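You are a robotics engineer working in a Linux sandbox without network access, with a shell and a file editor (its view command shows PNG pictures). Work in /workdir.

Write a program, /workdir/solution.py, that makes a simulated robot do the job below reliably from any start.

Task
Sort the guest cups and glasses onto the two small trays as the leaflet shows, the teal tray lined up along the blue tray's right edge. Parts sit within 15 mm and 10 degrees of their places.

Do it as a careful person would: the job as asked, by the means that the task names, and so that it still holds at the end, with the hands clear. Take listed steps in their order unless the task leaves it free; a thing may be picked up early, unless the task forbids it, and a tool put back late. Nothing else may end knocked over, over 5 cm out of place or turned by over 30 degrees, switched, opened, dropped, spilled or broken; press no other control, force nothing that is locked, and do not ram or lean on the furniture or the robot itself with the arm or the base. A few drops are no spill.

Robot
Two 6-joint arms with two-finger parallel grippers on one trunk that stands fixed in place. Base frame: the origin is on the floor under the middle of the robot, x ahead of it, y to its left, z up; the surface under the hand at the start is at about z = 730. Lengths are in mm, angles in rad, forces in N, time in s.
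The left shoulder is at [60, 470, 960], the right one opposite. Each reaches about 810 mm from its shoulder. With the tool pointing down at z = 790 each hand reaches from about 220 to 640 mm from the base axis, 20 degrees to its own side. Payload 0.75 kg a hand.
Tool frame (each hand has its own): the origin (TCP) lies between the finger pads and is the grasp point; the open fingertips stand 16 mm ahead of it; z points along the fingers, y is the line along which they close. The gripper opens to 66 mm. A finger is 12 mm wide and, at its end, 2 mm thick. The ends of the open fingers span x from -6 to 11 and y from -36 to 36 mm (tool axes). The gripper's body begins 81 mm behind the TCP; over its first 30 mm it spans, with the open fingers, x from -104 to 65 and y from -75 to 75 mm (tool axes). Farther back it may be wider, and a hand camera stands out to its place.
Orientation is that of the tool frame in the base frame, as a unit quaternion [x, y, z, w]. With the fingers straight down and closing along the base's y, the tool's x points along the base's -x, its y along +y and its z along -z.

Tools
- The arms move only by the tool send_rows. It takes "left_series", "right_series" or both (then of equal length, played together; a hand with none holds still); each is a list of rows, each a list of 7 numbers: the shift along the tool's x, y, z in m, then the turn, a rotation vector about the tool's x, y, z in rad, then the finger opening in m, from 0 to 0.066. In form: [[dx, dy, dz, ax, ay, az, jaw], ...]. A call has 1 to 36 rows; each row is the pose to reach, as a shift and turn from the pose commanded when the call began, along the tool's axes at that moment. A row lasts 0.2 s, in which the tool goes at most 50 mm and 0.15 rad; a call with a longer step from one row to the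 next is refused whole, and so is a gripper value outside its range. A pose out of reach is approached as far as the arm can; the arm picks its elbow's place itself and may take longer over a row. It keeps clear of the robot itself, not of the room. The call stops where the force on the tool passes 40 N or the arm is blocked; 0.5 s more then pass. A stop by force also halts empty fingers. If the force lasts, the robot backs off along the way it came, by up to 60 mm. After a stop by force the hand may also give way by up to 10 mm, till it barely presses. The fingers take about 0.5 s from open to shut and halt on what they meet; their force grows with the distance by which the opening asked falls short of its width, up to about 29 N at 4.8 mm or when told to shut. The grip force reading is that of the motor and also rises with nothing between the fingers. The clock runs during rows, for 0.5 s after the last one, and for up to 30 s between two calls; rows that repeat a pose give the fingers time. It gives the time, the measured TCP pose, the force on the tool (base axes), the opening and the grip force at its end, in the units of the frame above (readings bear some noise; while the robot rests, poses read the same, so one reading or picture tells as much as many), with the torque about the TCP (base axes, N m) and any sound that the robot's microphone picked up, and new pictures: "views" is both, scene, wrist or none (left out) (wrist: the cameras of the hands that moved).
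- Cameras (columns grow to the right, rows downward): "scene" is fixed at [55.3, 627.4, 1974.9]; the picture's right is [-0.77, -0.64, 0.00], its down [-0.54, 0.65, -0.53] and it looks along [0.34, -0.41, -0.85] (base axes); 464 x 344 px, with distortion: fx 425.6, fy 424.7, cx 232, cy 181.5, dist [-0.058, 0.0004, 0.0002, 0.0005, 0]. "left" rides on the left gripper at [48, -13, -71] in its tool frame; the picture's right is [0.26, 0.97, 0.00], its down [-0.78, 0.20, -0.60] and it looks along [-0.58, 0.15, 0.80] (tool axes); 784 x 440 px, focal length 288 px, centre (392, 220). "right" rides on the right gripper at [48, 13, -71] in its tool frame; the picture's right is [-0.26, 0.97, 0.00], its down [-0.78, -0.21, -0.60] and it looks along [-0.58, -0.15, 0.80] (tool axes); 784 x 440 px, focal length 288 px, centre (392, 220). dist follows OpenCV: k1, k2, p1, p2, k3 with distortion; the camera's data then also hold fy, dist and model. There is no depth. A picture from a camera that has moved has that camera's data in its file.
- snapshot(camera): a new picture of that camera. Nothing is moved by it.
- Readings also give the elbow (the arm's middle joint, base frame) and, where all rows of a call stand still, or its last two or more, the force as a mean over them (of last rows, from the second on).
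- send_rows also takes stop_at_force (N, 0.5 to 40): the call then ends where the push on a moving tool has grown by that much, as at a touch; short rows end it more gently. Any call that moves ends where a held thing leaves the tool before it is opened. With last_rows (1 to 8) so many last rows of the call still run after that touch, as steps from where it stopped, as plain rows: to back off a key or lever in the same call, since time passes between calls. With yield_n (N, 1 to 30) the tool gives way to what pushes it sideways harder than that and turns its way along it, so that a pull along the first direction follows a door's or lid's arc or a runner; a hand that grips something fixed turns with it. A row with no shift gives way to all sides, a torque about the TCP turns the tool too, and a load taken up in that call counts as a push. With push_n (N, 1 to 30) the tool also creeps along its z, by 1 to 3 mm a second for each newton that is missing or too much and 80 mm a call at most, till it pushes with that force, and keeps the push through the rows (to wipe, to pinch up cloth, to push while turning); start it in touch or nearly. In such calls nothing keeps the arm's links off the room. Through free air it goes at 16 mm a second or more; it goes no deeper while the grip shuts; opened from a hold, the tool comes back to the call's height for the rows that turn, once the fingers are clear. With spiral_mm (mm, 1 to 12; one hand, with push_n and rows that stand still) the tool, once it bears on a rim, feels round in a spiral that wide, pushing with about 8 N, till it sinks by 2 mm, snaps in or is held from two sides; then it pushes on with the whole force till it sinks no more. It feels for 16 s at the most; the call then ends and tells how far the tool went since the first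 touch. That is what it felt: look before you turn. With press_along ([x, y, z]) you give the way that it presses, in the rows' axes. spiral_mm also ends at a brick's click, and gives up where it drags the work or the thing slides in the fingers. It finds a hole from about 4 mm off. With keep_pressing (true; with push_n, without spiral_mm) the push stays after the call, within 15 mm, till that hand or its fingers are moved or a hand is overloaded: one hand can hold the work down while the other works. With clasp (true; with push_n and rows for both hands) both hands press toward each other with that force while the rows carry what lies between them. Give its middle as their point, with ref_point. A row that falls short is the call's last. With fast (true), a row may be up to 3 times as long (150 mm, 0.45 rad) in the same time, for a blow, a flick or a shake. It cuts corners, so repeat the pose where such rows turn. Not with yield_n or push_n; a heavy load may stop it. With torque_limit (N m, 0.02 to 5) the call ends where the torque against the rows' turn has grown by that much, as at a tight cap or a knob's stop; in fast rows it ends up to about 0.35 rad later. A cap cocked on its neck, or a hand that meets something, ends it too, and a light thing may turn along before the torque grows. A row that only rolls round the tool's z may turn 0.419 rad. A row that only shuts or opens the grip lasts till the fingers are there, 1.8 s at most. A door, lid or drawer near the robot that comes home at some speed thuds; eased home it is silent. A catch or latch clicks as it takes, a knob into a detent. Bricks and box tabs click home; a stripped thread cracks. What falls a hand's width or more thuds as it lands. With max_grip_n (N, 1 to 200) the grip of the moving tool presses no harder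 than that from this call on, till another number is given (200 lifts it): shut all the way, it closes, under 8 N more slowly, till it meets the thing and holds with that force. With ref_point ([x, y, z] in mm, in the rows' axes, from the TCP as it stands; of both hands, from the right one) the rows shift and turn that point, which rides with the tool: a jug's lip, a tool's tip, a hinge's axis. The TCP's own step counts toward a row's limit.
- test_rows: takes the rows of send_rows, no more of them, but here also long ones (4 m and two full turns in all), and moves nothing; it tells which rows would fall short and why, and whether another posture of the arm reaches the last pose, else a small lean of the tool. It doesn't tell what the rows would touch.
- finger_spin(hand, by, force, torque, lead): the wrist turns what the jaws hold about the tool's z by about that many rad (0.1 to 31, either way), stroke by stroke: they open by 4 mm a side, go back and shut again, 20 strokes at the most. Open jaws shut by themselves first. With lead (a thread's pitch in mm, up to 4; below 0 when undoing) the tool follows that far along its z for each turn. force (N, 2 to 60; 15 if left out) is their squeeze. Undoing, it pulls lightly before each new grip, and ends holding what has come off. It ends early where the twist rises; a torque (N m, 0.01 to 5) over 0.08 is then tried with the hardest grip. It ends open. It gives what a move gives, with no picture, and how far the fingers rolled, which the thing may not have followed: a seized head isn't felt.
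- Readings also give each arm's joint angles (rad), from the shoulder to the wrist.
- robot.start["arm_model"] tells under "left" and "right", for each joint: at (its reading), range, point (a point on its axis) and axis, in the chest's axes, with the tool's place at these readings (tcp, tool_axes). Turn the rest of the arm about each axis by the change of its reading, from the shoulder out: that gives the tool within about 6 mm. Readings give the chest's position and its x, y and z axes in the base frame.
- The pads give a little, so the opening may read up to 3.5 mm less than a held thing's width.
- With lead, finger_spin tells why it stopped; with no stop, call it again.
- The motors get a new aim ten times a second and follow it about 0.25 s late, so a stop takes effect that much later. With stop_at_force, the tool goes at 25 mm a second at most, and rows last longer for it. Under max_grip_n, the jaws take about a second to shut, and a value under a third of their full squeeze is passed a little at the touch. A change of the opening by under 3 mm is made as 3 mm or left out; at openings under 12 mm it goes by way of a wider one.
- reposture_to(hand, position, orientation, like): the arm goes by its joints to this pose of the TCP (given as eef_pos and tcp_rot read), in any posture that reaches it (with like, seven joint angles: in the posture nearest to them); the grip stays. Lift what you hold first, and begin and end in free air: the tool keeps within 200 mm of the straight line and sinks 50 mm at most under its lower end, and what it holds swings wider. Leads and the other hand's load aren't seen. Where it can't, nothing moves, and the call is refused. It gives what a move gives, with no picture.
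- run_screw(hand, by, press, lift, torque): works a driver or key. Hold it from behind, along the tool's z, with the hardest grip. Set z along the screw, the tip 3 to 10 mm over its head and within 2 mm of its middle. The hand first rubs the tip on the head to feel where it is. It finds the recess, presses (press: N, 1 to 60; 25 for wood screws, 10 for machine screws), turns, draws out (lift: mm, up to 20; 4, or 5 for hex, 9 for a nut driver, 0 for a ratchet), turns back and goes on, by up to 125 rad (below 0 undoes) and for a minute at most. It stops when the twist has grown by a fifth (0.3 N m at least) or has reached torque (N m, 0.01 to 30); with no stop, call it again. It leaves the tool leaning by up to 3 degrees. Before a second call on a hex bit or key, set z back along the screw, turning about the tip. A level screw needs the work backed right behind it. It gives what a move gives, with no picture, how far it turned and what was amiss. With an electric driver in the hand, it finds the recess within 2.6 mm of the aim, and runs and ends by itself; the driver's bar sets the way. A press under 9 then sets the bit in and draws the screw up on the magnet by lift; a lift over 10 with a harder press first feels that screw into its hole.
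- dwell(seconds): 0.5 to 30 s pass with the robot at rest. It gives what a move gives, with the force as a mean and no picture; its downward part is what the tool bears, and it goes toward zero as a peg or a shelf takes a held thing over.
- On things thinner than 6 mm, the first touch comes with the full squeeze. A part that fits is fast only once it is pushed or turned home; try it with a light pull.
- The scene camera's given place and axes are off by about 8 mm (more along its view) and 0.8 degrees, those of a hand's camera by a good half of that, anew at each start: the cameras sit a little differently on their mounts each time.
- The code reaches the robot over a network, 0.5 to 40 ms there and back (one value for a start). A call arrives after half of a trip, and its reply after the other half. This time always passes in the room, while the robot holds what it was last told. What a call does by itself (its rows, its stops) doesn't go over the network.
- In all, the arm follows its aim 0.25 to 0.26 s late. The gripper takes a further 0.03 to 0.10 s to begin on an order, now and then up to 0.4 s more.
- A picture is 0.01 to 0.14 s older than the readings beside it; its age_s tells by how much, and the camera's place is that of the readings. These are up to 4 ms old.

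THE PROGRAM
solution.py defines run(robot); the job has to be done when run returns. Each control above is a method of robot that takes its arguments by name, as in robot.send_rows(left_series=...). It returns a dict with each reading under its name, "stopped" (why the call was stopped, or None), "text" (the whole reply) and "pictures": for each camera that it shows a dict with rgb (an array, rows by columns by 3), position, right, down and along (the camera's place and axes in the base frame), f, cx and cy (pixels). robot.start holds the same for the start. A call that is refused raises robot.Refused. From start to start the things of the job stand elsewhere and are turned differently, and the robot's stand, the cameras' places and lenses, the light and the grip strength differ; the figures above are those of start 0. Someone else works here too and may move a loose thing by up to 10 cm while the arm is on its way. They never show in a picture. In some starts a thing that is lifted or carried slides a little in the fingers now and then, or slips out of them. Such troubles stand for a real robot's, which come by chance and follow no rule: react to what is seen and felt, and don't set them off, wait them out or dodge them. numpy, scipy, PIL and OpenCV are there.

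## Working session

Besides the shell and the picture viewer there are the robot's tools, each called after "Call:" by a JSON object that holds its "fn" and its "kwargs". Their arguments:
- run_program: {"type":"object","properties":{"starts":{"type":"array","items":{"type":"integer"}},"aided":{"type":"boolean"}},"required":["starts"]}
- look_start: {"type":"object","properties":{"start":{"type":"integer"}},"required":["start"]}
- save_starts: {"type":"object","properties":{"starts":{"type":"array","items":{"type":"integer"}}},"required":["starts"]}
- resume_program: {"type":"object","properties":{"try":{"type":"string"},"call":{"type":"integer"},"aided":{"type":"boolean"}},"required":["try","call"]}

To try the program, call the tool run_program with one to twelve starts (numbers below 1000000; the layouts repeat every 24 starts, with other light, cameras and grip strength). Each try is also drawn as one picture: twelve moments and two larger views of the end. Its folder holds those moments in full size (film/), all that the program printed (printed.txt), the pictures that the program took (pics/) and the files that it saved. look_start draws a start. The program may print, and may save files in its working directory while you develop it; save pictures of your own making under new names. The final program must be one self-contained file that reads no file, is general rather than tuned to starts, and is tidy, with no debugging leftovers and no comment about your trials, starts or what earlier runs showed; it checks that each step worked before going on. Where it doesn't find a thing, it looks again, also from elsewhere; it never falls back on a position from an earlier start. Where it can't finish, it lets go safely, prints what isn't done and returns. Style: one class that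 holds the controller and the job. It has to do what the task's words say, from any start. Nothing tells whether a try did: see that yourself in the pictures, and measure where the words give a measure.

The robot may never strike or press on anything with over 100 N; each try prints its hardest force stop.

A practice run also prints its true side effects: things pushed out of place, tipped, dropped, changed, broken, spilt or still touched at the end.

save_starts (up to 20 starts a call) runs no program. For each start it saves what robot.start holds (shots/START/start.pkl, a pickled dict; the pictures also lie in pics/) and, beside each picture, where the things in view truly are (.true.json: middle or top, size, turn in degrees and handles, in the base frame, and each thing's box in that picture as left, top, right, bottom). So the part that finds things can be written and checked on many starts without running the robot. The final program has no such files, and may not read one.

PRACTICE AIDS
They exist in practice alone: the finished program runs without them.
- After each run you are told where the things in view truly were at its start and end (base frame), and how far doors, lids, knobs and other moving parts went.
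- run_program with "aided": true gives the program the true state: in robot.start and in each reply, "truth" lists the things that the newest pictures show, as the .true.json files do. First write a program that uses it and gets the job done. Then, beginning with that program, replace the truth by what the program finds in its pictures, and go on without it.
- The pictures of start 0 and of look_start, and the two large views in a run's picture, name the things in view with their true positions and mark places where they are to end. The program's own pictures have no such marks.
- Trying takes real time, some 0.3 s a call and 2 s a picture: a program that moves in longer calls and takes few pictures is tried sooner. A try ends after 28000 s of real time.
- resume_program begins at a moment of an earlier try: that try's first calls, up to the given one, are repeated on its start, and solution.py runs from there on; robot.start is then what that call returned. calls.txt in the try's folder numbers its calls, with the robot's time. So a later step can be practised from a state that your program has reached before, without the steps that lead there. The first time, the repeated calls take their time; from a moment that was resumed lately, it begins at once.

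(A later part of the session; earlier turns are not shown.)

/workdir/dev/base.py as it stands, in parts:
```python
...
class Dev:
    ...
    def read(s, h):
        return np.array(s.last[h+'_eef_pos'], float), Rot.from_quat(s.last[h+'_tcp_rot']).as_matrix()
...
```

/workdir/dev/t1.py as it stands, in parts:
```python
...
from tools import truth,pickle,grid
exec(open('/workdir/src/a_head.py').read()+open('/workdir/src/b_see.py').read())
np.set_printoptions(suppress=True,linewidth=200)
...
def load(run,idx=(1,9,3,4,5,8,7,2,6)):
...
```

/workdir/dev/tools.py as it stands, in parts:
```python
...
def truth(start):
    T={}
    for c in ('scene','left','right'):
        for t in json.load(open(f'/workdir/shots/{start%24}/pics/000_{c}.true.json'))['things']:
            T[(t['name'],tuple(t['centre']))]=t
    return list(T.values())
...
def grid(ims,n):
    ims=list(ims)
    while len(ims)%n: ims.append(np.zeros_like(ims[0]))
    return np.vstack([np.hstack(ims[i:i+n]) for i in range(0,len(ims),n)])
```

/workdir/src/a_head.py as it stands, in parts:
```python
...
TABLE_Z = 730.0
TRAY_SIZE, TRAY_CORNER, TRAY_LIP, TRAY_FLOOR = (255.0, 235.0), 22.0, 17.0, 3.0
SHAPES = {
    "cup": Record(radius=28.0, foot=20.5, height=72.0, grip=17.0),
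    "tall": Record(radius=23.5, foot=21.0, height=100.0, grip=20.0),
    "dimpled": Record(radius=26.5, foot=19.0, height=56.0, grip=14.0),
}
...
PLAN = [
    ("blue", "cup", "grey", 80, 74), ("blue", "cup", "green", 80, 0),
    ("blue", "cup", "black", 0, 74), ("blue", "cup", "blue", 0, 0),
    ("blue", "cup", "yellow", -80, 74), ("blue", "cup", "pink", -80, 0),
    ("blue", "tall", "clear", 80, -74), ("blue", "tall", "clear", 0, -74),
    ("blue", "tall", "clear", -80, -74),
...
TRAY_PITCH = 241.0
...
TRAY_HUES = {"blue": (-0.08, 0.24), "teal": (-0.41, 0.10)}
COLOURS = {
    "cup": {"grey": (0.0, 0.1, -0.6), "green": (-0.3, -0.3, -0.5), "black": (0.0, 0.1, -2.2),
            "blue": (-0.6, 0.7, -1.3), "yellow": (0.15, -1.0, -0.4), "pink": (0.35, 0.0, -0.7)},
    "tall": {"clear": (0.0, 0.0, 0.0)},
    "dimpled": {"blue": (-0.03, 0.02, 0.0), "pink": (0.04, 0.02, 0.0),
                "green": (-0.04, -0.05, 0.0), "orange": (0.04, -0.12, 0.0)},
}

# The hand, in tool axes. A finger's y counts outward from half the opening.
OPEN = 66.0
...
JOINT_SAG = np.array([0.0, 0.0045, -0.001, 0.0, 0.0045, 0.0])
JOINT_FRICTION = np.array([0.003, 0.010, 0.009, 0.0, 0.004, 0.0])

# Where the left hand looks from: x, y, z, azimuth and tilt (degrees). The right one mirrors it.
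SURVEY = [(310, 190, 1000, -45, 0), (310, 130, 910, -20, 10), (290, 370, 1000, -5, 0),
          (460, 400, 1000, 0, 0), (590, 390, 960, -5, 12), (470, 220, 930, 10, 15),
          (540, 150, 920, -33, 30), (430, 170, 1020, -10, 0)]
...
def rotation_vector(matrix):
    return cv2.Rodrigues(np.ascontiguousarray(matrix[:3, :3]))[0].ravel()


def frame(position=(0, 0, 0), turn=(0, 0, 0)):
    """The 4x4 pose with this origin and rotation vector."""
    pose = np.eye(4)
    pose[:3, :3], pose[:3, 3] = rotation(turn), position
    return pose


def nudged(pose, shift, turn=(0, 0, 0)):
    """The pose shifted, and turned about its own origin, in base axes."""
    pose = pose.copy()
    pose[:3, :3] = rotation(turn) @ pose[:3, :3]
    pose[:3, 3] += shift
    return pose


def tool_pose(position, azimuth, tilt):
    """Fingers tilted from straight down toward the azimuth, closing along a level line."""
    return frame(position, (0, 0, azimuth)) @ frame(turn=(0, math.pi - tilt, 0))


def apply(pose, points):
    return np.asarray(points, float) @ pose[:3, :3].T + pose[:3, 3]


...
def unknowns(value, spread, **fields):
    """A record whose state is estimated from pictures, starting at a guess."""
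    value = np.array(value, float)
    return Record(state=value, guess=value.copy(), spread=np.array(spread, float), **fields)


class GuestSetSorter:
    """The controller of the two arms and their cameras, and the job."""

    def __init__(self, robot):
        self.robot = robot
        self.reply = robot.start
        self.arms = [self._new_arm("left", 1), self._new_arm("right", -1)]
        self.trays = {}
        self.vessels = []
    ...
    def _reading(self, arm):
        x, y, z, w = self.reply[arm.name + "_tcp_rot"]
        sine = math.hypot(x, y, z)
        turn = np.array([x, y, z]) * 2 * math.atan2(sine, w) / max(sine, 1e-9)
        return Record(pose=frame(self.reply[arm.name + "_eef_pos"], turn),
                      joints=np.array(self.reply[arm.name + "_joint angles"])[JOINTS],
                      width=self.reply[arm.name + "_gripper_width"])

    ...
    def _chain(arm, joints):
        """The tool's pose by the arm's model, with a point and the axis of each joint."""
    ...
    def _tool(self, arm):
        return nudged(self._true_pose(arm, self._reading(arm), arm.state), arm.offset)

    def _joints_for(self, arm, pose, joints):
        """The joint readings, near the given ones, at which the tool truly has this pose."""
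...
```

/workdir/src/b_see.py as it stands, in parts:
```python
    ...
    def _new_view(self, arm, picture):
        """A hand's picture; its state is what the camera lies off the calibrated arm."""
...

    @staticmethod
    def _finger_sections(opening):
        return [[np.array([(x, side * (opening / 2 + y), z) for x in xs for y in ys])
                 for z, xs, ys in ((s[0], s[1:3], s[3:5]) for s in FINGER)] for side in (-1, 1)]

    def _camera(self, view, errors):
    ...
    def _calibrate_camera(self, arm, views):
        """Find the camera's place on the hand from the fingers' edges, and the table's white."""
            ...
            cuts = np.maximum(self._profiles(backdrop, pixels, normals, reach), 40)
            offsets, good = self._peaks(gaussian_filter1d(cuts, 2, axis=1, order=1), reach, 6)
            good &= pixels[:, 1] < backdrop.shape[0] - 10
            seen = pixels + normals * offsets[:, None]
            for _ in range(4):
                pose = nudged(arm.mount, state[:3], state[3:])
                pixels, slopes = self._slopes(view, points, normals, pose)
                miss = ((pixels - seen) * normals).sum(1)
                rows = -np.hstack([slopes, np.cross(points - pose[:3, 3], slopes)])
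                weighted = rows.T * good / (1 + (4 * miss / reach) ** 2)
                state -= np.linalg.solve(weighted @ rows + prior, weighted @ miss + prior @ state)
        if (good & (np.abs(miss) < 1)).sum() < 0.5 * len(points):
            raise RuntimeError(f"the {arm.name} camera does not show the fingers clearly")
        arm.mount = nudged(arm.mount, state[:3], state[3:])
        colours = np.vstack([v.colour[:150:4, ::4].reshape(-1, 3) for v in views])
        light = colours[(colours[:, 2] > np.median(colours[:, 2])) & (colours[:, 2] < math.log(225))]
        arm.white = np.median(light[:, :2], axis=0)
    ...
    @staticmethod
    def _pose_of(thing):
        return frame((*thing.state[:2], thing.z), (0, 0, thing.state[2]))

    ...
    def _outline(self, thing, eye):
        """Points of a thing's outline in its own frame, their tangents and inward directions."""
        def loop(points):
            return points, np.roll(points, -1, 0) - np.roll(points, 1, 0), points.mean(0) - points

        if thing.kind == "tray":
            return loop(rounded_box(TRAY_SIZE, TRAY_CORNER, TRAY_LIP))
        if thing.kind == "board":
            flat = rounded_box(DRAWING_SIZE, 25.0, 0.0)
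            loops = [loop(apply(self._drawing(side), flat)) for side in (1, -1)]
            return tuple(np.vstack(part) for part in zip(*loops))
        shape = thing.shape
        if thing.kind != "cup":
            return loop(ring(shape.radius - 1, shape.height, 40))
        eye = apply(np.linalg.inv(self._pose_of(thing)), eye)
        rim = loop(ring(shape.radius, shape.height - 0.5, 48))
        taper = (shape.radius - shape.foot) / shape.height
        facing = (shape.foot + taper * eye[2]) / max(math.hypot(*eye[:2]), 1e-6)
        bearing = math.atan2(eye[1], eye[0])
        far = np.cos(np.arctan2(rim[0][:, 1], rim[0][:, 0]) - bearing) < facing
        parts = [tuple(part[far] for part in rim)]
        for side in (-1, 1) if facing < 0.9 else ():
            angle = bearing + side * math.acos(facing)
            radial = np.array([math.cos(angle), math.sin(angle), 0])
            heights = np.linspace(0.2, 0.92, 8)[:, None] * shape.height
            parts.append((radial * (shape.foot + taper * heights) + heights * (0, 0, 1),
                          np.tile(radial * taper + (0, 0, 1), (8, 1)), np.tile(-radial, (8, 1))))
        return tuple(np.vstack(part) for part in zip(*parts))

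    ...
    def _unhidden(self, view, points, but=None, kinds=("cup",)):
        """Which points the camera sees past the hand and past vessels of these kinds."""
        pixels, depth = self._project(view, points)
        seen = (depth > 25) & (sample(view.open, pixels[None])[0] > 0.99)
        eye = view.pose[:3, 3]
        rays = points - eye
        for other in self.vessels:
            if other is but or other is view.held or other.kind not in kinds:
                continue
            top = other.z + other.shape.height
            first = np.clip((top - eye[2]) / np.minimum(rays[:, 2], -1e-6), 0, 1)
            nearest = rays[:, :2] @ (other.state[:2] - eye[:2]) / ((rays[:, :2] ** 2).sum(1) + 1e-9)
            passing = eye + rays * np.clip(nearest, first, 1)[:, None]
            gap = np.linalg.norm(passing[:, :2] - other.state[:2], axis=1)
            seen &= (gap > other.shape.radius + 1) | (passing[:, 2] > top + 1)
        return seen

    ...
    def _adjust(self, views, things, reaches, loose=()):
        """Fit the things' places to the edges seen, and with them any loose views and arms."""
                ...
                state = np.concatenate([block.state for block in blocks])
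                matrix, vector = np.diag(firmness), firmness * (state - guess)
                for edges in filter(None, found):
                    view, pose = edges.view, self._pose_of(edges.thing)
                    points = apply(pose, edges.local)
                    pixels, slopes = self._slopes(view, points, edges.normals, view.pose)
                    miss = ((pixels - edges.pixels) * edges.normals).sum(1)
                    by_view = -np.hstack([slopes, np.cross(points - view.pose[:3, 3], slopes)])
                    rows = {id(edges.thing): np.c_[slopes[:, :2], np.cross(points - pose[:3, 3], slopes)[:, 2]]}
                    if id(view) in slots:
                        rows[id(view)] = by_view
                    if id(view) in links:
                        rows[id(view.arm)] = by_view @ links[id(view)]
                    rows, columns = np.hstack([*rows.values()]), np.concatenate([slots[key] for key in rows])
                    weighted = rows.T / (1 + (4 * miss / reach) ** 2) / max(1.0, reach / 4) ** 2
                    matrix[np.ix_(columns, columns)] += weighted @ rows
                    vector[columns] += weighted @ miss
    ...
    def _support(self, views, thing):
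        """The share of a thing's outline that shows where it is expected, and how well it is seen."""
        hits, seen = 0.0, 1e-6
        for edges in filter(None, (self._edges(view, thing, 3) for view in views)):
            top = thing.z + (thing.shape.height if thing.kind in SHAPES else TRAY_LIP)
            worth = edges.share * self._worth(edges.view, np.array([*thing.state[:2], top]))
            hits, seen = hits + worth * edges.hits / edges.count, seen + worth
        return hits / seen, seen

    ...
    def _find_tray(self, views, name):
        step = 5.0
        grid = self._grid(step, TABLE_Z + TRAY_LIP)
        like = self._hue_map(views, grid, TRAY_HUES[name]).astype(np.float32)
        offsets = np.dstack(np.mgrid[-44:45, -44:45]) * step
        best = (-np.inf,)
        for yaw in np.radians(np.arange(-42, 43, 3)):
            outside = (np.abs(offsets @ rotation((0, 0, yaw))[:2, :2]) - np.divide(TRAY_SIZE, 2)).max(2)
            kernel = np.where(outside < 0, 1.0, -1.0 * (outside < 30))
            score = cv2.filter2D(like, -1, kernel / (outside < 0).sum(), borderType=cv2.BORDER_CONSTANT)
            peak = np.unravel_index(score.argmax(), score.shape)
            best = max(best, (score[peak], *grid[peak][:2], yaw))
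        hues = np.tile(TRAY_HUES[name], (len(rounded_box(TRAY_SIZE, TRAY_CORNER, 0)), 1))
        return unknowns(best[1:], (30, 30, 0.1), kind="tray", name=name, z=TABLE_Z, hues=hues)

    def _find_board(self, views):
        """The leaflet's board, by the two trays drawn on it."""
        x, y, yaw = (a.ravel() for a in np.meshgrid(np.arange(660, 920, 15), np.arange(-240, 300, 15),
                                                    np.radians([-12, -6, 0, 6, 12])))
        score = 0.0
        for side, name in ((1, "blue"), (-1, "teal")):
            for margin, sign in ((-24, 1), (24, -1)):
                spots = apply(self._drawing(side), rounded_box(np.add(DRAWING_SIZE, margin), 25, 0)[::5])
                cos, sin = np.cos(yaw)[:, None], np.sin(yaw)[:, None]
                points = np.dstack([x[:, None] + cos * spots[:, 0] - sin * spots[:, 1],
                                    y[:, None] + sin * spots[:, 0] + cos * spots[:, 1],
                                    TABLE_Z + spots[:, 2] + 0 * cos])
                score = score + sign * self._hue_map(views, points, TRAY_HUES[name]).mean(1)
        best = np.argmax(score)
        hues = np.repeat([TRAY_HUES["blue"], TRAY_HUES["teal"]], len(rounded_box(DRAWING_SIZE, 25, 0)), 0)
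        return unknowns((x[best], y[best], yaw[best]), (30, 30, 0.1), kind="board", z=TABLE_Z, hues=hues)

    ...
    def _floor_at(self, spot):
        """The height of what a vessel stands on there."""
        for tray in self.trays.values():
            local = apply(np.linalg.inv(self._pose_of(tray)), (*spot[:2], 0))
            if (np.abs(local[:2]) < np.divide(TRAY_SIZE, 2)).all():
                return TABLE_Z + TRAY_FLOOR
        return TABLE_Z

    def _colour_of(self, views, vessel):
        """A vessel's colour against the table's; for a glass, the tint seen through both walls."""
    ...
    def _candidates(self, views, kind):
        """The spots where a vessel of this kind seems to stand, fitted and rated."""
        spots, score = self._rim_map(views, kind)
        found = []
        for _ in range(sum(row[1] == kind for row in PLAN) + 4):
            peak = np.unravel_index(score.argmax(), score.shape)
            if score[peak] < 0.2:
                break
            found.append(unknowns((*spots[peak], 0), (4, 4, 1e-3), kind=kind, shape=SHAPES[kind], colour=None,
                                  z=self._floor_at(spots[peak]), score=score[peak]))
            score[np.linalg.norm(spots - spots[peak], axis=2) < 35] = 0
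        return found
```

```bash
cd /workdir; export OMP_NUM_THREADS=1
python3 - <<'E'
s=open('src/a_head.py').read()
old=s[s.index("COLOURS = {"):s.index("# The hand, in tool axes")]
s=s.replace(old,'''COLOURS = {
    "cup": {"grey": (-0.03, 0.06, -0.6), "green": (-0.32, -0.32, -0.6), "black": (0.04, -0.02, -1.9),
            "blue": (-0.36, 0.57, -1.1), "yellow": (0.11, -0.72, -0.3), "pink": (0.33, -0.06, -0.75)},
    "tall": {"clear": (0.0, 0.0, -0.15)},
    "dimpled": {"blue": (-0.035, 0.023, -0.2), "pink": (0.03, 0.0, -0.2),
                "green": (-0.05, -0.06, -0.2), "orange": (0.08, -0.155, -0.2)},
}

''')
s=s.replace('''class GuestSetSorter:''','''def standing(position, yaw, spread, yaw_spread, **fields):
    """A thing that stands upright. Its state is the middle of its foot and its rotation vector."""
    return unknowns((*position, 0, 0, yaw), (spread, spread, 1e-3, 1e-5, 1e-5, yaw_spread), **fields)


def pose_of(thing):
    return frame(thing.state[:3], thing.state[3:])


class GuestSetSorter:''')
open('src/a_head.py','w').write(s)
s=open('src/b_see.py').read()
s=s.replace('''    @staticmethod
    def _pose_of(thing):
        return frame((*thing.state[:2], thing.z), (0, 0, thing.state[2]))

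''','').replace('self._pose_of(','pose_of(')
s=s.replace("other.z + other","other.state[2] + other").replace("top = thing.z + (","top = thing.state[2] + (")
s=s.replace("np.c_[slopes[:, :2], np.cross(points - pose[:3, 3], slopes)[:, 2]]","np.hstack([slopes, np.cross(points - pose[:3, 3], slopes)])")
s=s.replace('''unknowns(best[1:], (30, 30, 0.1), kind="tray", name=name, z=TABLE_Z, hues=hues)''','''standing((*best[1:3], TABLE_Z), best[3], 30, 0.1, kind="tray", name=name, hues=hues)''')
s=s.replace('''unknowns((x[best], y[best], yaw[best]), (30, 30, 0.1), kind="board", z=TABLE_Z, hues=hues)''','''standing((x[best], y[best], TABLE_Z), yaw[best], 30, 0.1, kind="board", hues=hues)''')
s=s.replace('''            found.append(unknowns((*spots[peak], 0), (4, 4, 1e-3), kind=kind, shape=SHAPES[kind], colour=None,
                                  z=self._floor_at(spots[peak]), score=score[peak]))
''','''            vessel = standing((*spots[peak], self._floor_at(spots[peak])), 0, 4, 1e-5,
                              kind=kind, shape=SHAPES[kind], colour=None)
            self._adjust(views, [vessel], (8, 5, 3))
            vessel.rating = (score[peak] + self._support(views, vessel)[0]) / 2 - 0.15 * (kind == "cup")
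            found.append(vessel)
''')
s+='''
    def _find_vessels(self, views):
        """The best-rated candidates that leave each other room, as many as the leaflet shows."""
        self.vessels = []
        candidates = [vessel for kind in SHAPES for vessel in self._candidates(views, kind)]
        for vessel in sorted(candidates, key=lambda vessel: -vessel.rating):
            wanted = sum(row[1] == vessel.kind for row in PLAN) > sum(v.kind == vessel.kind for v in self.vessels)
            clear = all(math.dist(vessel.state[:2], other.state[:2]) > 42 for other in self.vessels)
            if wanted and clear and vessel.rating > 0.33:
                self.vessels.append(vessel)

    def _name_colours(self, views):
        """Share out the leaflet's colours among the vessels; drop those that match none."""
        for kind, references in COLOURS.items():
            names = [row[2] for row in PLAN if row[1] == kind]
            seen = [(vessel, self._colour_of(views, vessel)) for vessel in self.vessels if vessel.kind == kind]
            seen = [(vessel, colour) for vessel, colour in seen if colour is not None]
            scale = (0.3, 0.3, 1.2) if kind == "cup" else (0.05, 0.06, 1.0)
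            misfit = np.array([[np.linalg.norm((colour - references[name]) / scale) for name in names]
                               for _, colour in seen]).reshape(-1, len(names))
            for row, column in zip(*linear_sum_assignment(misfit ** 2)):
                if misfit[row, column] < 1:
                    seen[row][0].colour = names[column]
        self.vessels = [vessel for vessel in self.vessels if vessel.colour]
'''
open('src/b_see.py','w').write(s)
E
cat > dev/t2.py <<'E'
import sys,time; sys.path.insert(0,'/workdir/dev')
from t1 import *
for st in map(int,sys.argv[1:]):
    t0=time.time();s,views=load(f'006_start{st}'); T=truth(st)
    s._find_vessels(views); V=s.vessels
    s._adjust(views,V+list(s.trays.values()),(5,3,3),views+s.arms)
    s._name_colours(views); V=s.vessels
    print(st,len(V),' '.join(v.colour+v.kind[0] for v in sorted(V,key=lambda v:(v.state[1]>0,v.state[0]))),'%.1f'%(time.time()-t0))
    E=[]
    for t in T:
        v=min(V+list(s.trays.values()),key=lambda v:np.hypot(*(v.state[:2]-t['centre'][:2]))); E.append((*t['centre'][:2],*(v.state[:2]-t['centre'][:2])))
    E=np.array(E); A=np.zeros((2*len(E),3)); A[0::2,0]=1; A[1::2,1]=1; A[0::2,2]=-E[:,1]; A[1::2,2]=E[:,0]-500
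    p=np.linalg.lstsq(A,E[:,2:].ravel(),rcond=None)[0]; r=E[:,2:].ravel()-A@p
    print('   gauge',(p*[1,1,57.3]).round(1),'res rms %.1f max %.1f'%(r.std(),abs(r).max()))
E
python3 dev/t2.py 25 26 28 32 34 36 42 47
```

```text
25 16 pinkd pinkc cleart greend cleart blackc blued oranged pinkd greenc greyc greend blued cleart yellowc bluec 7.3
   gauge [ 4.9 -0.9  0.2] res rms 1.0 max 2.2
26 16 pinkc pinkd cleart greend blackc cleart oranged blued greenc pinkd greyc greend blued cleart yellowc bluec 7.4
   gauge [0.9 0.5 0.1] res rms 0.8 max 1.9
28 16 pinkd pinkc cleart greend cleart blackc oranged blued pinkd greenc greyc greend blued cleart yellowc bluec 7.0
   gauge [ 3.  -1.4  0.1] res rms 1.0 max 2.0
32 16 pinkd pinkc cleart greend cleart blackc blued oranged greenc pinkd greyc greend blued cleart yellowc bluec 6.9
   gauge [-3.7 -1.7  0.2] res rms 0.8 max 1.6
34 16 pinkd pinkc cleart greend cleart blackc oranged blued pinkd greenc greyc greend cleart yellowc blued bluec 6.4
   gauge [-5.2  2.4  0.4] res rms 0.8 max 1.8
36 16 pinkd pinkc cleart greend cleart blackc blued oranged greenc pinkd greend greyc cleart blued bluec yellowc 6.4
   gauge [1.6 1.7 0.3] res rms 0.7 max 1.7
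42 16 pinkd pinkc greend cleart cleart blackc oranged blued pinkd greenc greyc greend blued cleart yellowc bluec 6.3
   gauge [5.6 3.8 0.5] res rms 0.9 max 1.6
47 16 pinkc cleart pinkd greend blackc cleart oranged blued pinkd greenc greyc greend blued cleart bluec yellowc 6.4
   gauge [ 3.2 -0.6 -0.2] res rms 0.9 max 2.0
```

```bash
cd /workdir; export OMP_NUM_THREADS=1; cat > src/d_move.py <<'E'

    # ---------------------------------------------------------------- moving

    @staticmethod
    def _between(start, goal, step, turn_step):
        """Evenly spaced poses from after the start up to the goal."""
        shift, turn = goal[:3, 3] - start[:3, 3], rotation_vector(goal @ np.linalg.inv(start))
        count = math.ceil(max(np.linalg.norm(shift) / step, np.linalg.norm(turn) / turn_step, 1))
        return [nudged(start, shift * k / count, turn * k / count) for k in range(1, count + 1)]

    def _commands(self, arm, goals, step):
        """What to command so that the tool truly passes through the goals, despite the joints' friction."""
        joints, commands = self._reading(arm).joints, []
        for start, goal in zip([self._tool(arm), *goals], goals):
            for pose in self._between(start, goal, step, step / 300):
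                before, joints = joints, self._joints_for(arm, pose, joints)
                push = JOINT_FRICTION * np.clip((joints - before) / 0.002, -1, 1)
                commands.append(self._chain(arm, joints - JOINT_SAG + push)[0])
        return commands + commands[-1:] * 2 + [self._chain(arm, joints - JOINT_SAG)[0]]

    def _play(self, plans, **options):
        """Send each arm its commanded poses. Raises RuntimeError if the robot stops on the way."""
        plans = [(arm, [pose for start, goal in zip([arm.command, *commands], commands)
                        for pose in self._between(start, goal, 49, 0.147)]) for arm, commands in plans]
        length = max(len(poses) for _, poses in plans)
        for first in range(0, length, 36):
            last = min(first + 36, length)
            series = {}
            for arm, poses in plans:
                poses = [poses[min(k, len(poses) - 1)] for k in range(first, last)]
                steps = np.linalg.inv(arm.command) @ np.array(poses)
                series[arm.name + "_series"] = [
                    np.r_[step[:3, 3] / 1000, rotation_vector(step), arm.jaw / 1000].tolist() for step in steps]
                arm.command = poses[-1]
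            self.reply = self.robot.send_rows(**series, **(options if last == length else {}))
            if self.reply["stopped"]:
                for arm, _ in plans:
                    arm.command = self._chain(arm, self._reading(arm).joints - JOINT_SAG)[0]
                raise RuntimeError(f"the arm stopped: {self.reply['stopped']}")

    def _move(self, arm, *goals, step=FAST, **options):
        self._play([(arm, self._commands(arm, goals, step))], **options)

    def _grip(self, arm, opening, **options):
        """Open or shut the fingers in place, and return their opening."""
        arm.jaw = opening
        self._play([(arm, [arm.command] * 3)], **options)
        return self._reading(arm).width

    def _view_from(self, arm, *goals, step=FAST):
        self._move(arm, *goals, step=step, views="wrist")
        return self._new_view(arm, self.reply["pictures"][arm.name])

    def _tour(self, stations):
        """Take both hands through mirrored stations, and return their pictures."""
        views = []
        for x, y, z, azimuth, tilt in stations:
            goals = [tool_pose((x, y * arm.side, z), math.radians(azimuth * arm.side), math.radians(tilt))
                     for arm in self.arms]
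            self._play([(arm, self._commands(arm, [goal], FAST)) for arm, goal in zip(self.arms, goals)],
                       views="wrist")
            views += [self._new_view(arm, self.reply["pictures"][arm.name]) for arm in self.arms]
        return views
E
python3 - <<'E'
s=open('src/a_head.py').read()
s=s.replace('''
# Where the left hand''','''FAST, SLOW = 30.0, 8.0  # mm a row

# Where the left hand''')
s=s.replace("(590, 390, 960, -5, 12), (470","(590, 390, 960, -5, 12), (660, 330, 915, -13, 35),\n          (470")
open('src/a_head.py','w').write(s)
E
cat > dev/hooks.py <<'E'


import pickle, sys, time, traceback
np.set_printoptions(suppress=True, linewidth=200)
LOG = []
def log(*a):
    with open('out.txt', 'a') as f: print(*a, file=f)
class Recorder:
    def __init__(s, robot):
        s.r = robot; s.start = robot.start; s.Refused = robot.Refused; s.n = 0
        s.f = open('log.pkl', 'wb'); pickle.dump(dict(robot.start), s.f)
    def __getattr__(s, name):
        def call(**kw):
            rep = getattr(s.r, name)(**kw); s.n += 1
            pickle.dump(dict(rep), s.f); s.f.flush()
            return rep
        return call
class Logged(GuestSetSorter):
    def _move(self, arm, *goals, **kw):
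        try: super()._move(arm, *goals, **kw)
        finally:
            T = self._tool(arm); g = goals[-1]
            log('  #%d t%.0f %s to' % (self.robot.n, self.reply['t'], arm.name[0]), g[:3, 3].round().astype(int), 'err', (T[:3, 3]-g[:3, 3]).round(1), np.degrees(rotation_vector(T@np.linalg.inv(g))).round(1),
                'F', np.round(self.reply[arm.name+'_force']).astype(int), 'w', self._reading(arm).width, self.reply['stopped'] or '')
    def _grip(self, arm, opening, **kw):
        w = super()._grip(arm, opening, **kw)
        log('  #%d grip' % self.robot.n, opening, '->', w, self.reply[arm.name+'_grasp_force'], self._tool(arm)[:3, 3].round(1))
        return w
E
cat > dev/x1.py <<'E'

def run(robot):
    s = Logged(Recorder(robot)); L, R = s.arms
    views = s._tour(SURVEY)
    for arm in s.arms: s._calibrate_camera(arm, [v for v in views if v.arm is arm])
    s.trays = {n: s._find_tray(views, n) for n in TRAY_HUES}
    trays = list(s.trays.values())
    s._adjust(views, trays, (45, 30, 16, 8, 4, 3), views + s.arms)
    s._find_vessels(views)
    s._adjust(views, s.vessels + trays, (5, 3, 3), views + s.arms)
    s._name_colours(views)
    log([(v.colour, v.kind, v.state[:2].round().tolist()) for v in s.vessels])
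    blue, teal = trays
    sh = lambda t: (t.state[[0, 1, 5]] * [1, 1, 57.3]).round(1)
    log('trays', sh(blue), sh(teal))
    s._move(L, tool_pose((290, 370, 1000), 0, 0))
    for k in range(2):
        goal = pose_of(blue) @ frame((0, -TRAY_PITCH, 0))
        hold = tool_pose((-TRAY_SIZE[0]/2 + 6, 0, 16 + TRAY_FLOOR + 2), math.pi/2, 0)
        A, B = pose_of(teal) @ hold, goal @ hold
        log('goal', goal[:2, 3].round(1))
        R.jaw = 40
        s._view_from(R, nudged(A, (0, 0, 120)))
        s._view_from(R, nudged(A, (0, 0, 30)))
        s._view_from(R, A, step=SLOW)
        s._grip(R, 0, views='wrist')
        s._view_from(R, B, step=4)
        s._grip(R, 40, views='wrist')
        s._move(R, nudged(B, (0, 0, 40)), step=SLOW)
        R.jaw = 66
        c = goal[:3, 3]
        v = [s._view_from(R, nudged(B, (0, 0, 130)), tool_pose((c[0]-120, c[1]+60, 1000), 0, 0))]
        teal.state[:2] = c[:2]; teal.state[5] = blue.state[5]; teal.guess = teal.state.copy()
        s._adjust(v, trays, (30, 16, 8, 4, 3), v)
        log('trays', sh(blue), sh(teal), 'rel', apply(np.linalg.inv(pose_of(blue)), teal.state[:3]).round(1), s._support(v, teal), s._support(v, blue))
    for colour, kind, arm, slot in (('pink', 'cup', R, (-80, -74)), ('grey', 'cup', L, (-80, 74))):
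        v = next(v for v in s.vessels if v.colour == colour and v.kind == kind)
        az = arm.side * -0.3
        G = tool_pose(v.state[:3] + (0, 0, v.shape.height - 5), az, 0)
        for up in (90, 35):
            w = s._view_from(arm, nudged(G, (0, 0, up))); p = v.state.copy()
            s._adjust([w], [v], (8, 4, 3), [w]); log('look', (v.state - p)[:3].round(1), w.state.round(3), s._support([w], v))
        G = tool_pose(v.state[:3] + (0, 0, v.shape.height - 5) - w.state[:3], az, 0)
        s._move(arm, nudged(G, (0, 0, 30)), step=SLOW)
        s._view_from(arm, G, step=SLOW)
        s._grip(arm, 0, views='wrist', max_grip_n=15)
        s._view_from(arm, nudged(G, (0, 0, 120)), step=15)
        P = tool_pose(apply(pose_of(blue), (*slot, TRAY_FLOOR + v.shape.height - 5)), az, 0)
        s._view_from(arm, nudged(P, (0, 0, 120)))
        s._view_from(arm, nudged(P, (0, 0, 15)), step=15)
        s._view_from(arm, P, step=4)
        s._grip(arm, 66, views='wrist')
        s._view_from(arm, nudged(P, (0, 0, 60)), step=SLOW)
        log('put', P[:3, 3].round(1))
        s._move(arm, nudged(P, (0, 0, 130)), tool_pose((290, 370*arm.side, 1000), 0, 0))
E
cat > build.sh <<'E'
#!/bin/sh
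# build.sh            -> final solution.py
# build.sh dev FILE   -> with logging hooks and FILE appended
cd /workdir
cat src/[a-e]_*.py > solution.py
if [ "$1" = dev ]; then cat dev/hooks.py $2 >> solution.py; else cat src/z_run.py >> solution.py; fi
python3 -c "import ast;ast.parse(open('solution.py').read())"
E
chmod +x build.sh; ./build.sh dev dev/x1.py
```

```text
(no output)
```

Call:
{"fn": "run_program", "kwargs": {"starts": [25]}}

```text
start 25: the program ran to its end; ended at 135 s after 50 calls; force stops 0; side effects: gs teal is still touched; picture: runs/007_start25/film.png
truly, at the start (base frame, mm): small tray middle [557.0, 134.0, 739.0], turned -85.0 degrees; small tray middle [482.0, -161.0, 739.0], turned -99.0 degrees; guest cup middle [494.0, 326.0, 766.0], turned -67.0 degrees; guest cup middle [380.0, 451.0, 766.0], turned 114.0 degrees; guest cup middle [700.0, -361.0, 766.0], turned 50.0 degrees; guest cup middle [711.0, 421.0, 766.0], turned -110.0 degrees; guest cup middle [679.0, 321.0, 766.0], turned 38.0 degrees; guest cup middle [405.0, -444.0, 766.0], turned 147.0 degrees; tall guest glass middle [605.0, 458.0, 780.0], turned 107.0 degrees; tall guest glass middle [505.0, -348.0, 780.0], turned 128.0 degrees; tall guest glass middle [593.0, -453.0, 780.0], turned -156.0 degrees; dimpled guest glass middle [373.0, -352.0, 758.0], turned 179.0 degrees; dimpled guest glass middle [519.0, 446.0, 758.0], turned 13.0 degrees; dimpled guest glass middle [711.0, -459.0, 758.0], turned 85.0 degrees; dimpled guest glass middle [762.0, -240.0, 758.0], turned -173.0 degrees; dimpled guest glass middle [595.0, 320.0, 758.0], turned 50.0 degrees
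truly, at the end (base frame, mm): small tray middle [558.0, 137.0, 739.0], turned -86.0 degrees; small tray middle [589.0, -106.0, 739.0], turned -84.0 degrees; guest cup middle [470.0, 198.0, 770.0], turned -66.0 degrees; guest cup middle [380.0, 451.0, 766.0], turned 114.0 degrees; guest cup middle [700.0, -361.0, 766.0], turned 50.0 degrees; guest cup middle [711.0, 421.0, 766.0], turned -110.0 degrees; guest cup middle [679.0, 321.0, 766.0], turned 38.0 degrees; guest cup middle [397.0, -6.0, 754.0], turned 83.0 degrees; tall guest glass middle [605.0, 458.0, 780.0], turned 107.0 degrees; tall guest glass middle [505.0, -348.0, 780.0], turned 128.0 degrees; tall guest glass middle [593.0, -453.0, 780.0], turned -156.0 degrees; dimpled guest glass middle [373.0, -352.0, 758.0], turned 179.0 degrees; dimpled guest glass middle [519.0, 446.0, 758.0], turned 13.0 degrees; dimpled guest glass middle [711.0, -459.0, 758.0], turned 85.0 degrees; dimpled guest glass middle [762.0, -240.0, 758.0], turned -173.0 degrees; dimpled guest glass middle [595.0, 320.0, 758.0], turned 50.0 degrees
```

```bash
cd /workdir; cat runs/007_start25/out.txt; ls runs/007_start25/pics | tr '\n' ' ' | sed 's/[0-9]*_[a-z]*.json//g'
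```

```text
[('blue', 'dimpled', [599.0, 321.0]), ('pink', 'dimpled', [372.0, 284.0]), ('clear', 'tall', [608.0, 460.0]), ('green', 'dimpled', [521.0, 447.0]), ('grey', 'cup', [497.0, 327.0]), ('pink', 'dimpled', [379.0, -353.0]), ('blue', 'dimpled', [719.0, -459.0]), ('blue', 'cup', [714.0, 423.0]), ('clear', 'tall', [512.0, -348.0]), ('yellow', 'cup', [682.0, 323.0]), ('green', 'cup', [382.0, 452.0]), ('clear', 'tall', [601.0, -454.0]), ('green', 'dimpled', [516.0, -439.0]), ('black', 'cup', [707.0, -361.0]), ('orange', 'dimpled', [769.0, -239.0]), ('pink', 'cup', [411.0, -445.0])]
trays [560.8 134.9   5.2] [ 486.2 -160.8   -8.5]
  #10 t34 l to [ 290  370 1000] err [-2.   0.  -1.9] [-0.6  0.   0.1] F [-2  0 -2] w 66.0 
goal [ 582.7 -105.1]
  #11 t38 r to [ 366 -143  871] err [ 1.8 -3.9 -7.9] [-1.6 -0.4 -0.2] F [ 2  3 -2] w 39.9 
  #12 t40 r to [ 366 -143  781] err [ 1.4 -5.8 -5.8] [-1.4 -0.3  0. ] F [3 3 0] w 39.9 
  #13 t42 r to [ 366 -143  751] err [ 4.  -4.4 -0. ] [-1.  -0.9  0.1] F [-4 -3  8] w 39.9 
  #14 grip 0 -> 10.9 33.1 [ 370.5 -146.3  751.4]
  #15 t49 r to [ 462 -116  751] err [ 5.2 -1.2  2.9] [-0.8 -1.2 -0.2] F [-4 -3  8] w 9.9 
  #16 grip 40 -> 39.6 0.1 [ 466.1 -117.7  751.2]
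  #17 t53 r to [ 462 -116  791] err [ -1.6  -6.  -13.1] [-1.7  0.4  0.3] F [ 3  5 -2] w 39.9 
  #18 t59 r to [ 463  -45 1000] err [-13.  -19.6 -30.1] [-1.5 -0.2  0.4] F [8 7 0] w 66.0 
trays [559.2 132.5   5.4] [ 590.4 -104.     4.5] rel [   8.7 -238.4   -0. ] (np.float64(0.6712320633639329), np.float64(0.8252710402931223)) (np.float64(0.7499977500067501), np.float64(0.3333343333333333))
goal [ 582.  -107.4]
  #19 t63 r to [ 469 -114  871] err [ 1.7 -3.9 -9.8] [-1.5 -0.  -0.3] F [7 4 1] w 39.9 
  #20 t65 r to [ 469 -114  781] err [ 0.7 -5.3 -7. ] [-1.5 -0.1  0.1] F [-9 -7  1] w 39.9 
  #21 t67 r to [ 469 -114  751] err [ 3.8 -4.6  0.5] [-1.3 -0.7  0.2] F [-3 -3  6] w 39.6 
  #22 grip 0 -> 11.2 33.0 [ 474.1 -117.6  751.6]
  #23 t70 r to [ 461 -119  751] err [ 8.4 -3.9  0.9] [-0.8 -1.9  0.4] F [6 6 6] w 10.6 
  #24 grip 40 -> 39.9 0.4 [ 466.9 -123.   751. ]
  #25 t74 r to [ 461 -119  791] err [  1.9  -7.3 -10.4] [-1.8 -0.  -0.1] F [ 0  0 -2] w 39.6 
  #26 t79 r to [ 462  -47 1000] err [-15.4 -18.5 -21.6] [-1.5 -0.4  0.6] F [-4 -3 -1] w 65.7 
trays [559.2 135.    5.2] [ 593.3 -105.     6.4] rel [  12.  -242.2   -0. ] (np.float64(0.8356153645023571), np.float64(0.7781472977566289)) (np.float64(0.6206878573179306), np.float64(0.3452390952380952))
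  #27 t83 r to [ 411 -445  887] err [ 0.2 -3.1 -0.7] [-0.6 -0.3 -0.2] F [1 0 0] w 65.7 
look [-0.2  0.8  0. ] [-0.2   -0.038 -0.926  0.     0.002 -0.   ] (np.float64(0.767856375000768), np.float64(1.000001))
  #28 t85 r to [ 411 -445  832] err [-0.7 -3.1 -0. ] [-0.7  0.   0. ] F [-4 -1 -1] w 65.7 
look [ 0.5  0.  -0. ] [-0.244 -0.04  -0.781 -0.    -0.001 -0.   ] (np.float64(0.8490557547178303), np.float64(1.000001))
  #29 t86 r to [ 412 -445  828] err [ 2.  -3.8  0.6] [-0.7 -0.1  0. ] F [-1  0  0] w 65.7 
  #30 t88 r to [ 412 -445  798] err [ 0.6 -3.6 -0.6] [-0.9 -0.  -0. ] F [-3  0  0] w 65.7 
  #31 grip 0 -> 50.8 12.9 [ 413.1 -447.1  797.4]
  #32 t93 r to [ 412 -445  918] err [ 1.3 -3.6 -0.7] [-0.7 -0.3 -0.4] F [3 0 0] w 50.8 
  #33 t98 r to [486  54 920] err [-49.4 -71.9 -29.6] [ 0.2 -1.7  0.2] F [-5 -5 -1] w 50.8 
  #34 t100 r to [486  54 815] err [-40.  -58.7  -2.4] [ 0.2 -2.1  0.7] F [-7 -8  7] w 50.5 
  #35 t105 r to [486  54 800] err [-40.  -57.3  -1.9] [ 0.9 -2.7  0.5] F [-7 -9  8] w 47.5 
  #36 grip 66 -> 66.0 0.0 [443.2  -6.5 787. ]
  #37 t108 r to [486  54 860] err [-42.1 -61.6 -76.9] [-0.8 -1.6  0.2] F [-11 -12   2] w 66.0 
put [486.3  54.  800. ]
  #38 t108 r to [ 290 -370 1000] err [ 156.3  358.7 -235.4] [-1.6 -2.  17.6] F [-6 -6  3] w 66.0 
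  #39 t111 l to [497 327 887] err [-2.1 -3.  -2.2] [-0.5  0.5 -0.1] F [-7  1  0] w 66.0 
look [0.2 0.1 0. ] [-0.043 -0.003 -0.286  0.     0.    -0.   ] (np.float64(0.8837200465125117), np.float64(1.000001))
  #40 t113 l to [497 327 832] err [-2.1 -3.7 -3.5] [-0.7  0.5 -0. ] F [-2  0 -1] w 66.0 
look [ 0.8 -0.5 -0. ] [-0.115  0.044  0.069 -0.     0.     0.   ] (np.float64(0.6851845000006853), np.float64(1.000001))
  #41 t114 l to [498 326 827] err [ 0.2 -3.2 -1. ] [-0.6 -0.  -0.1] F [3 1 0] w 66.0 
  #42 t116 l to [498 326 797] err [-3.  -2.6 -2.3] [-0.7  0.5 -0. ] F [-2  0 -1] w 66.0 
  #43 grip 0 -> 50.5 12.7 [495.8 324.4 794.9]
  #44 t121 l to [498 326 917] err [-0.6 -3.6 -2.9] [-0.6  0.4  0. ] F [ 2 -1 -1] w 50.5 
  #45 t123 l to [473 201 920] err [-2.5 -2.5 -0.1] [-0.4  0.3 -0.2] F [-5  2 -1] w 50.5 
  #46 t126 l to [473 201 815] err [-0.6 -3.  -0.3] [-0.5  0.1 -0.1] F [ 1 -2  0] w 50.5 
  #47 t128 l to [473 201 800] err [-1.7 -1.8  0.4] [-0.2  0.3 -0.4] F [-4  3  0] w 50.5 
  #48 grip 66 -> 65.7 0.1 [472.  199.4 800.6]
  #49 t132 l to [473 201 860] err [-2.2 -1.7 -2.8] [-0.   0.6 -0.2] F [-2  0 -1] w 65.7 
put [472.8 201.4 800. ]
  #50 t135 l to [ 290  370 1000] err [-1.6 -1.6  0. ] [-0.8 -0.4  0. ] F [0 0 0] w 65.7 
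 000_left.png  000_right.png  000_scene.png  001_left.png  001_right.png  002_left.png  002_right.png  004_left.png  004_right.png  005_left.png  005_right.png  007_left.png  007_right.png  008_left.png  008_right.png  009_left.png  009_right.png  011_left.png  011_right.png  012_left.png  012_right.png  016_right.png  017_right.png  019_right.png  020_right.png  021_right.png  023_right.png  025_right.png  027_right.png  028_right.png  030_right.png  031_right.png  032_right.png  034_right.png  036_right.png  038_right.png  039_right.png  042_right.png  043_right.png  045_right.png  046_right.png  048_right.png  049_right.png  051_right.png  052_right.png  054_left.png  056_left.png  058_left.png  059_left.png  061_left.png  062_left.png  063_left.png  065_left.png  066_left.png  067_left.png 
```

View /workdir/runs/007_start25/film.png

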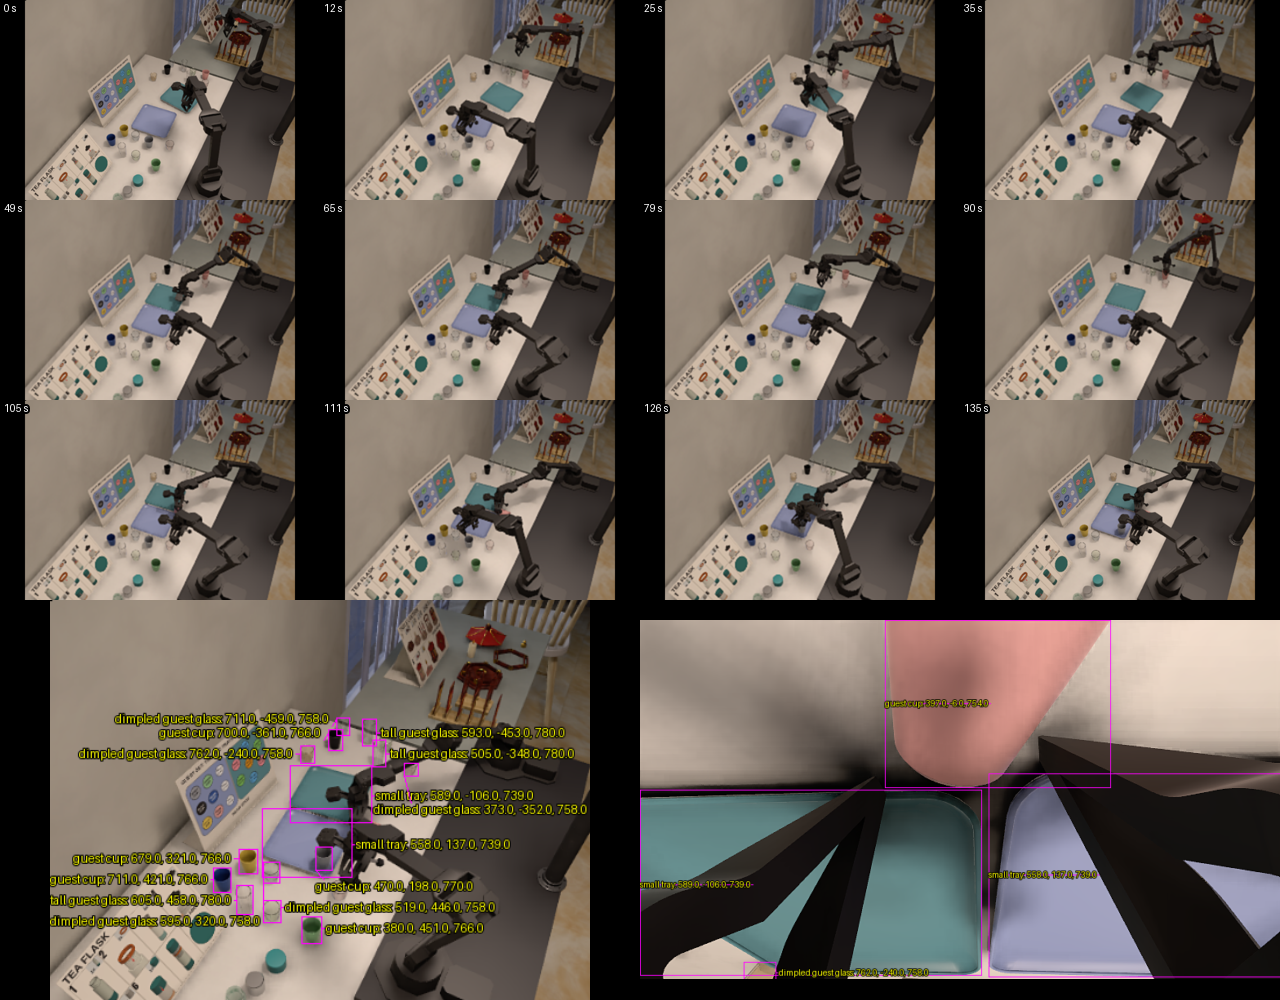

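```bash
cd /workdir; export OMP_NUM_THREADS=1; cat >> dev/tools.py <<'E'
def replies(run):
    out=[]
    with open(f'/workdir/runs/{run}/log.pkl','rb') as f:
        while True:
            try: out.append(pickle.load(f))
            except EOFError: return out
def sheet(run,ids,n=2,sc=1.0,name='v/a.png'):
    L=replies(run) if isinstance(run,str) else run; ims=[]
    for i in ids:
        for k,p in (L[i].get('pictures') or {}).items():
            if k=='scene': continue
            im=np.ascontiguousarray(cv2.resize(p['rgb'][...,::-1],None,fx=sc,fy=sc,interpolation=cv2.INTER_AREA)); cv2.putText(im,f'{i}{k[0]}',(5,20),0,.7,(0,0,255),2); ims.append(im)
    cv2.imwrite('/workdir/'+name,grid(ims,n))
E
python3 - <<'E'
import sys; sys.path.insert(0,'/workdir/dev')
from tools import *
L=replies('007_start25')
for i in (18,33,37,38):
    print(i,[l for l in L[i]['text'].split('\n') if not l.startswith(('left','chest','right_f','right_g','right_el','right_mean'))])
sheet(L,[12,14,15,18,28,31,44,47],2,0.8)
E
tail -22 runs/007_start25/calls.txt | tr '\n' ';'
```

```text
18 ['t: 58.7', 'right_eef_pos: [449.8, -70.6, 969.8]', 'right_tcp_rot: [-0.003, 1.0, -0.009, -0.026]', 'right_joint angles: [0.789, 0.972, 0.0, 0.297, 0.028, 1.922, 0.791]', "right joints allow a turn about the tool's z of: [2.269, -3.84]"]
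33 ['t: 97.7', 'right_eef_pos: [437.0, -24.1, 890.2]', 'right_tcp_rot: [-0.145, 0.989, 0.006, -0.013]', 'right_joint angles: [0.86, 1.023, 0.0, 0.466, 0.026, 1.665, 0.571]', "right joints allow a turn about the tool's z of: [2.443, -3.491]"]
37 ['t: 107.5', 'right_eef_pos: [444.4, -13.7, 783.0]', 'right_tcp_rot: [-0.142, 0.99, -0.002, -0.015]', 'right_joint angles: [0.866, 1.225, 0.0, 0.421, 0.016, 1.52, 0.579]', 'right hand out of reach, approached as far as the arm can: row 1 (row 1: joint 2 at its end (1 is at the shoulder); short by 4.0 mm and 0.017 rad)', "right joints allow a turn about the tool's z of: [2.443, -3.491]"]
38 ['t: 108.5', 'right_eef_pos: [446.4, -17.5, 764.4]', 'right_tcp_rot: [-0.142, 0.99, -0.007, -0.01]', 'right_joint angles: [0.864, 1.229, 0.0, 0.478, 0.0, 1.459, 0.578]', 'right hand out of reach, approached as far as the arm can: row 1 (row 1: joint 2 at its end (1 is at the shoulder); short by 12.0 mm and 0.017 rad)', "right joints allow a turn about the tool's z of: [2.443, -3.491]"]
29 86.1 s send_rows;30 88.0 s send_rows;31 90.1 s send_rows;32 93.1 s send_rows;33 97.7 s send_rows;34 100.4 s send_rows;35 105.4 s send_rows;36 106.8 s send_rows;37 107.5 s send_rows;38 108.5 s send_rows;39 111.4 s send_rows;40 113.0 s send_rows;41 114.3 s send_rows;42 116.2 s send_rows;43 118.2 s send_rows;44 121.1 s send_rows;45 123.3 s send_rows;46 125.8 s send_rows;47 127.8 s send_rows;48 129.2 s send_rows;49 131.9 s send_rows;50 135.4 s send_rows;
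```

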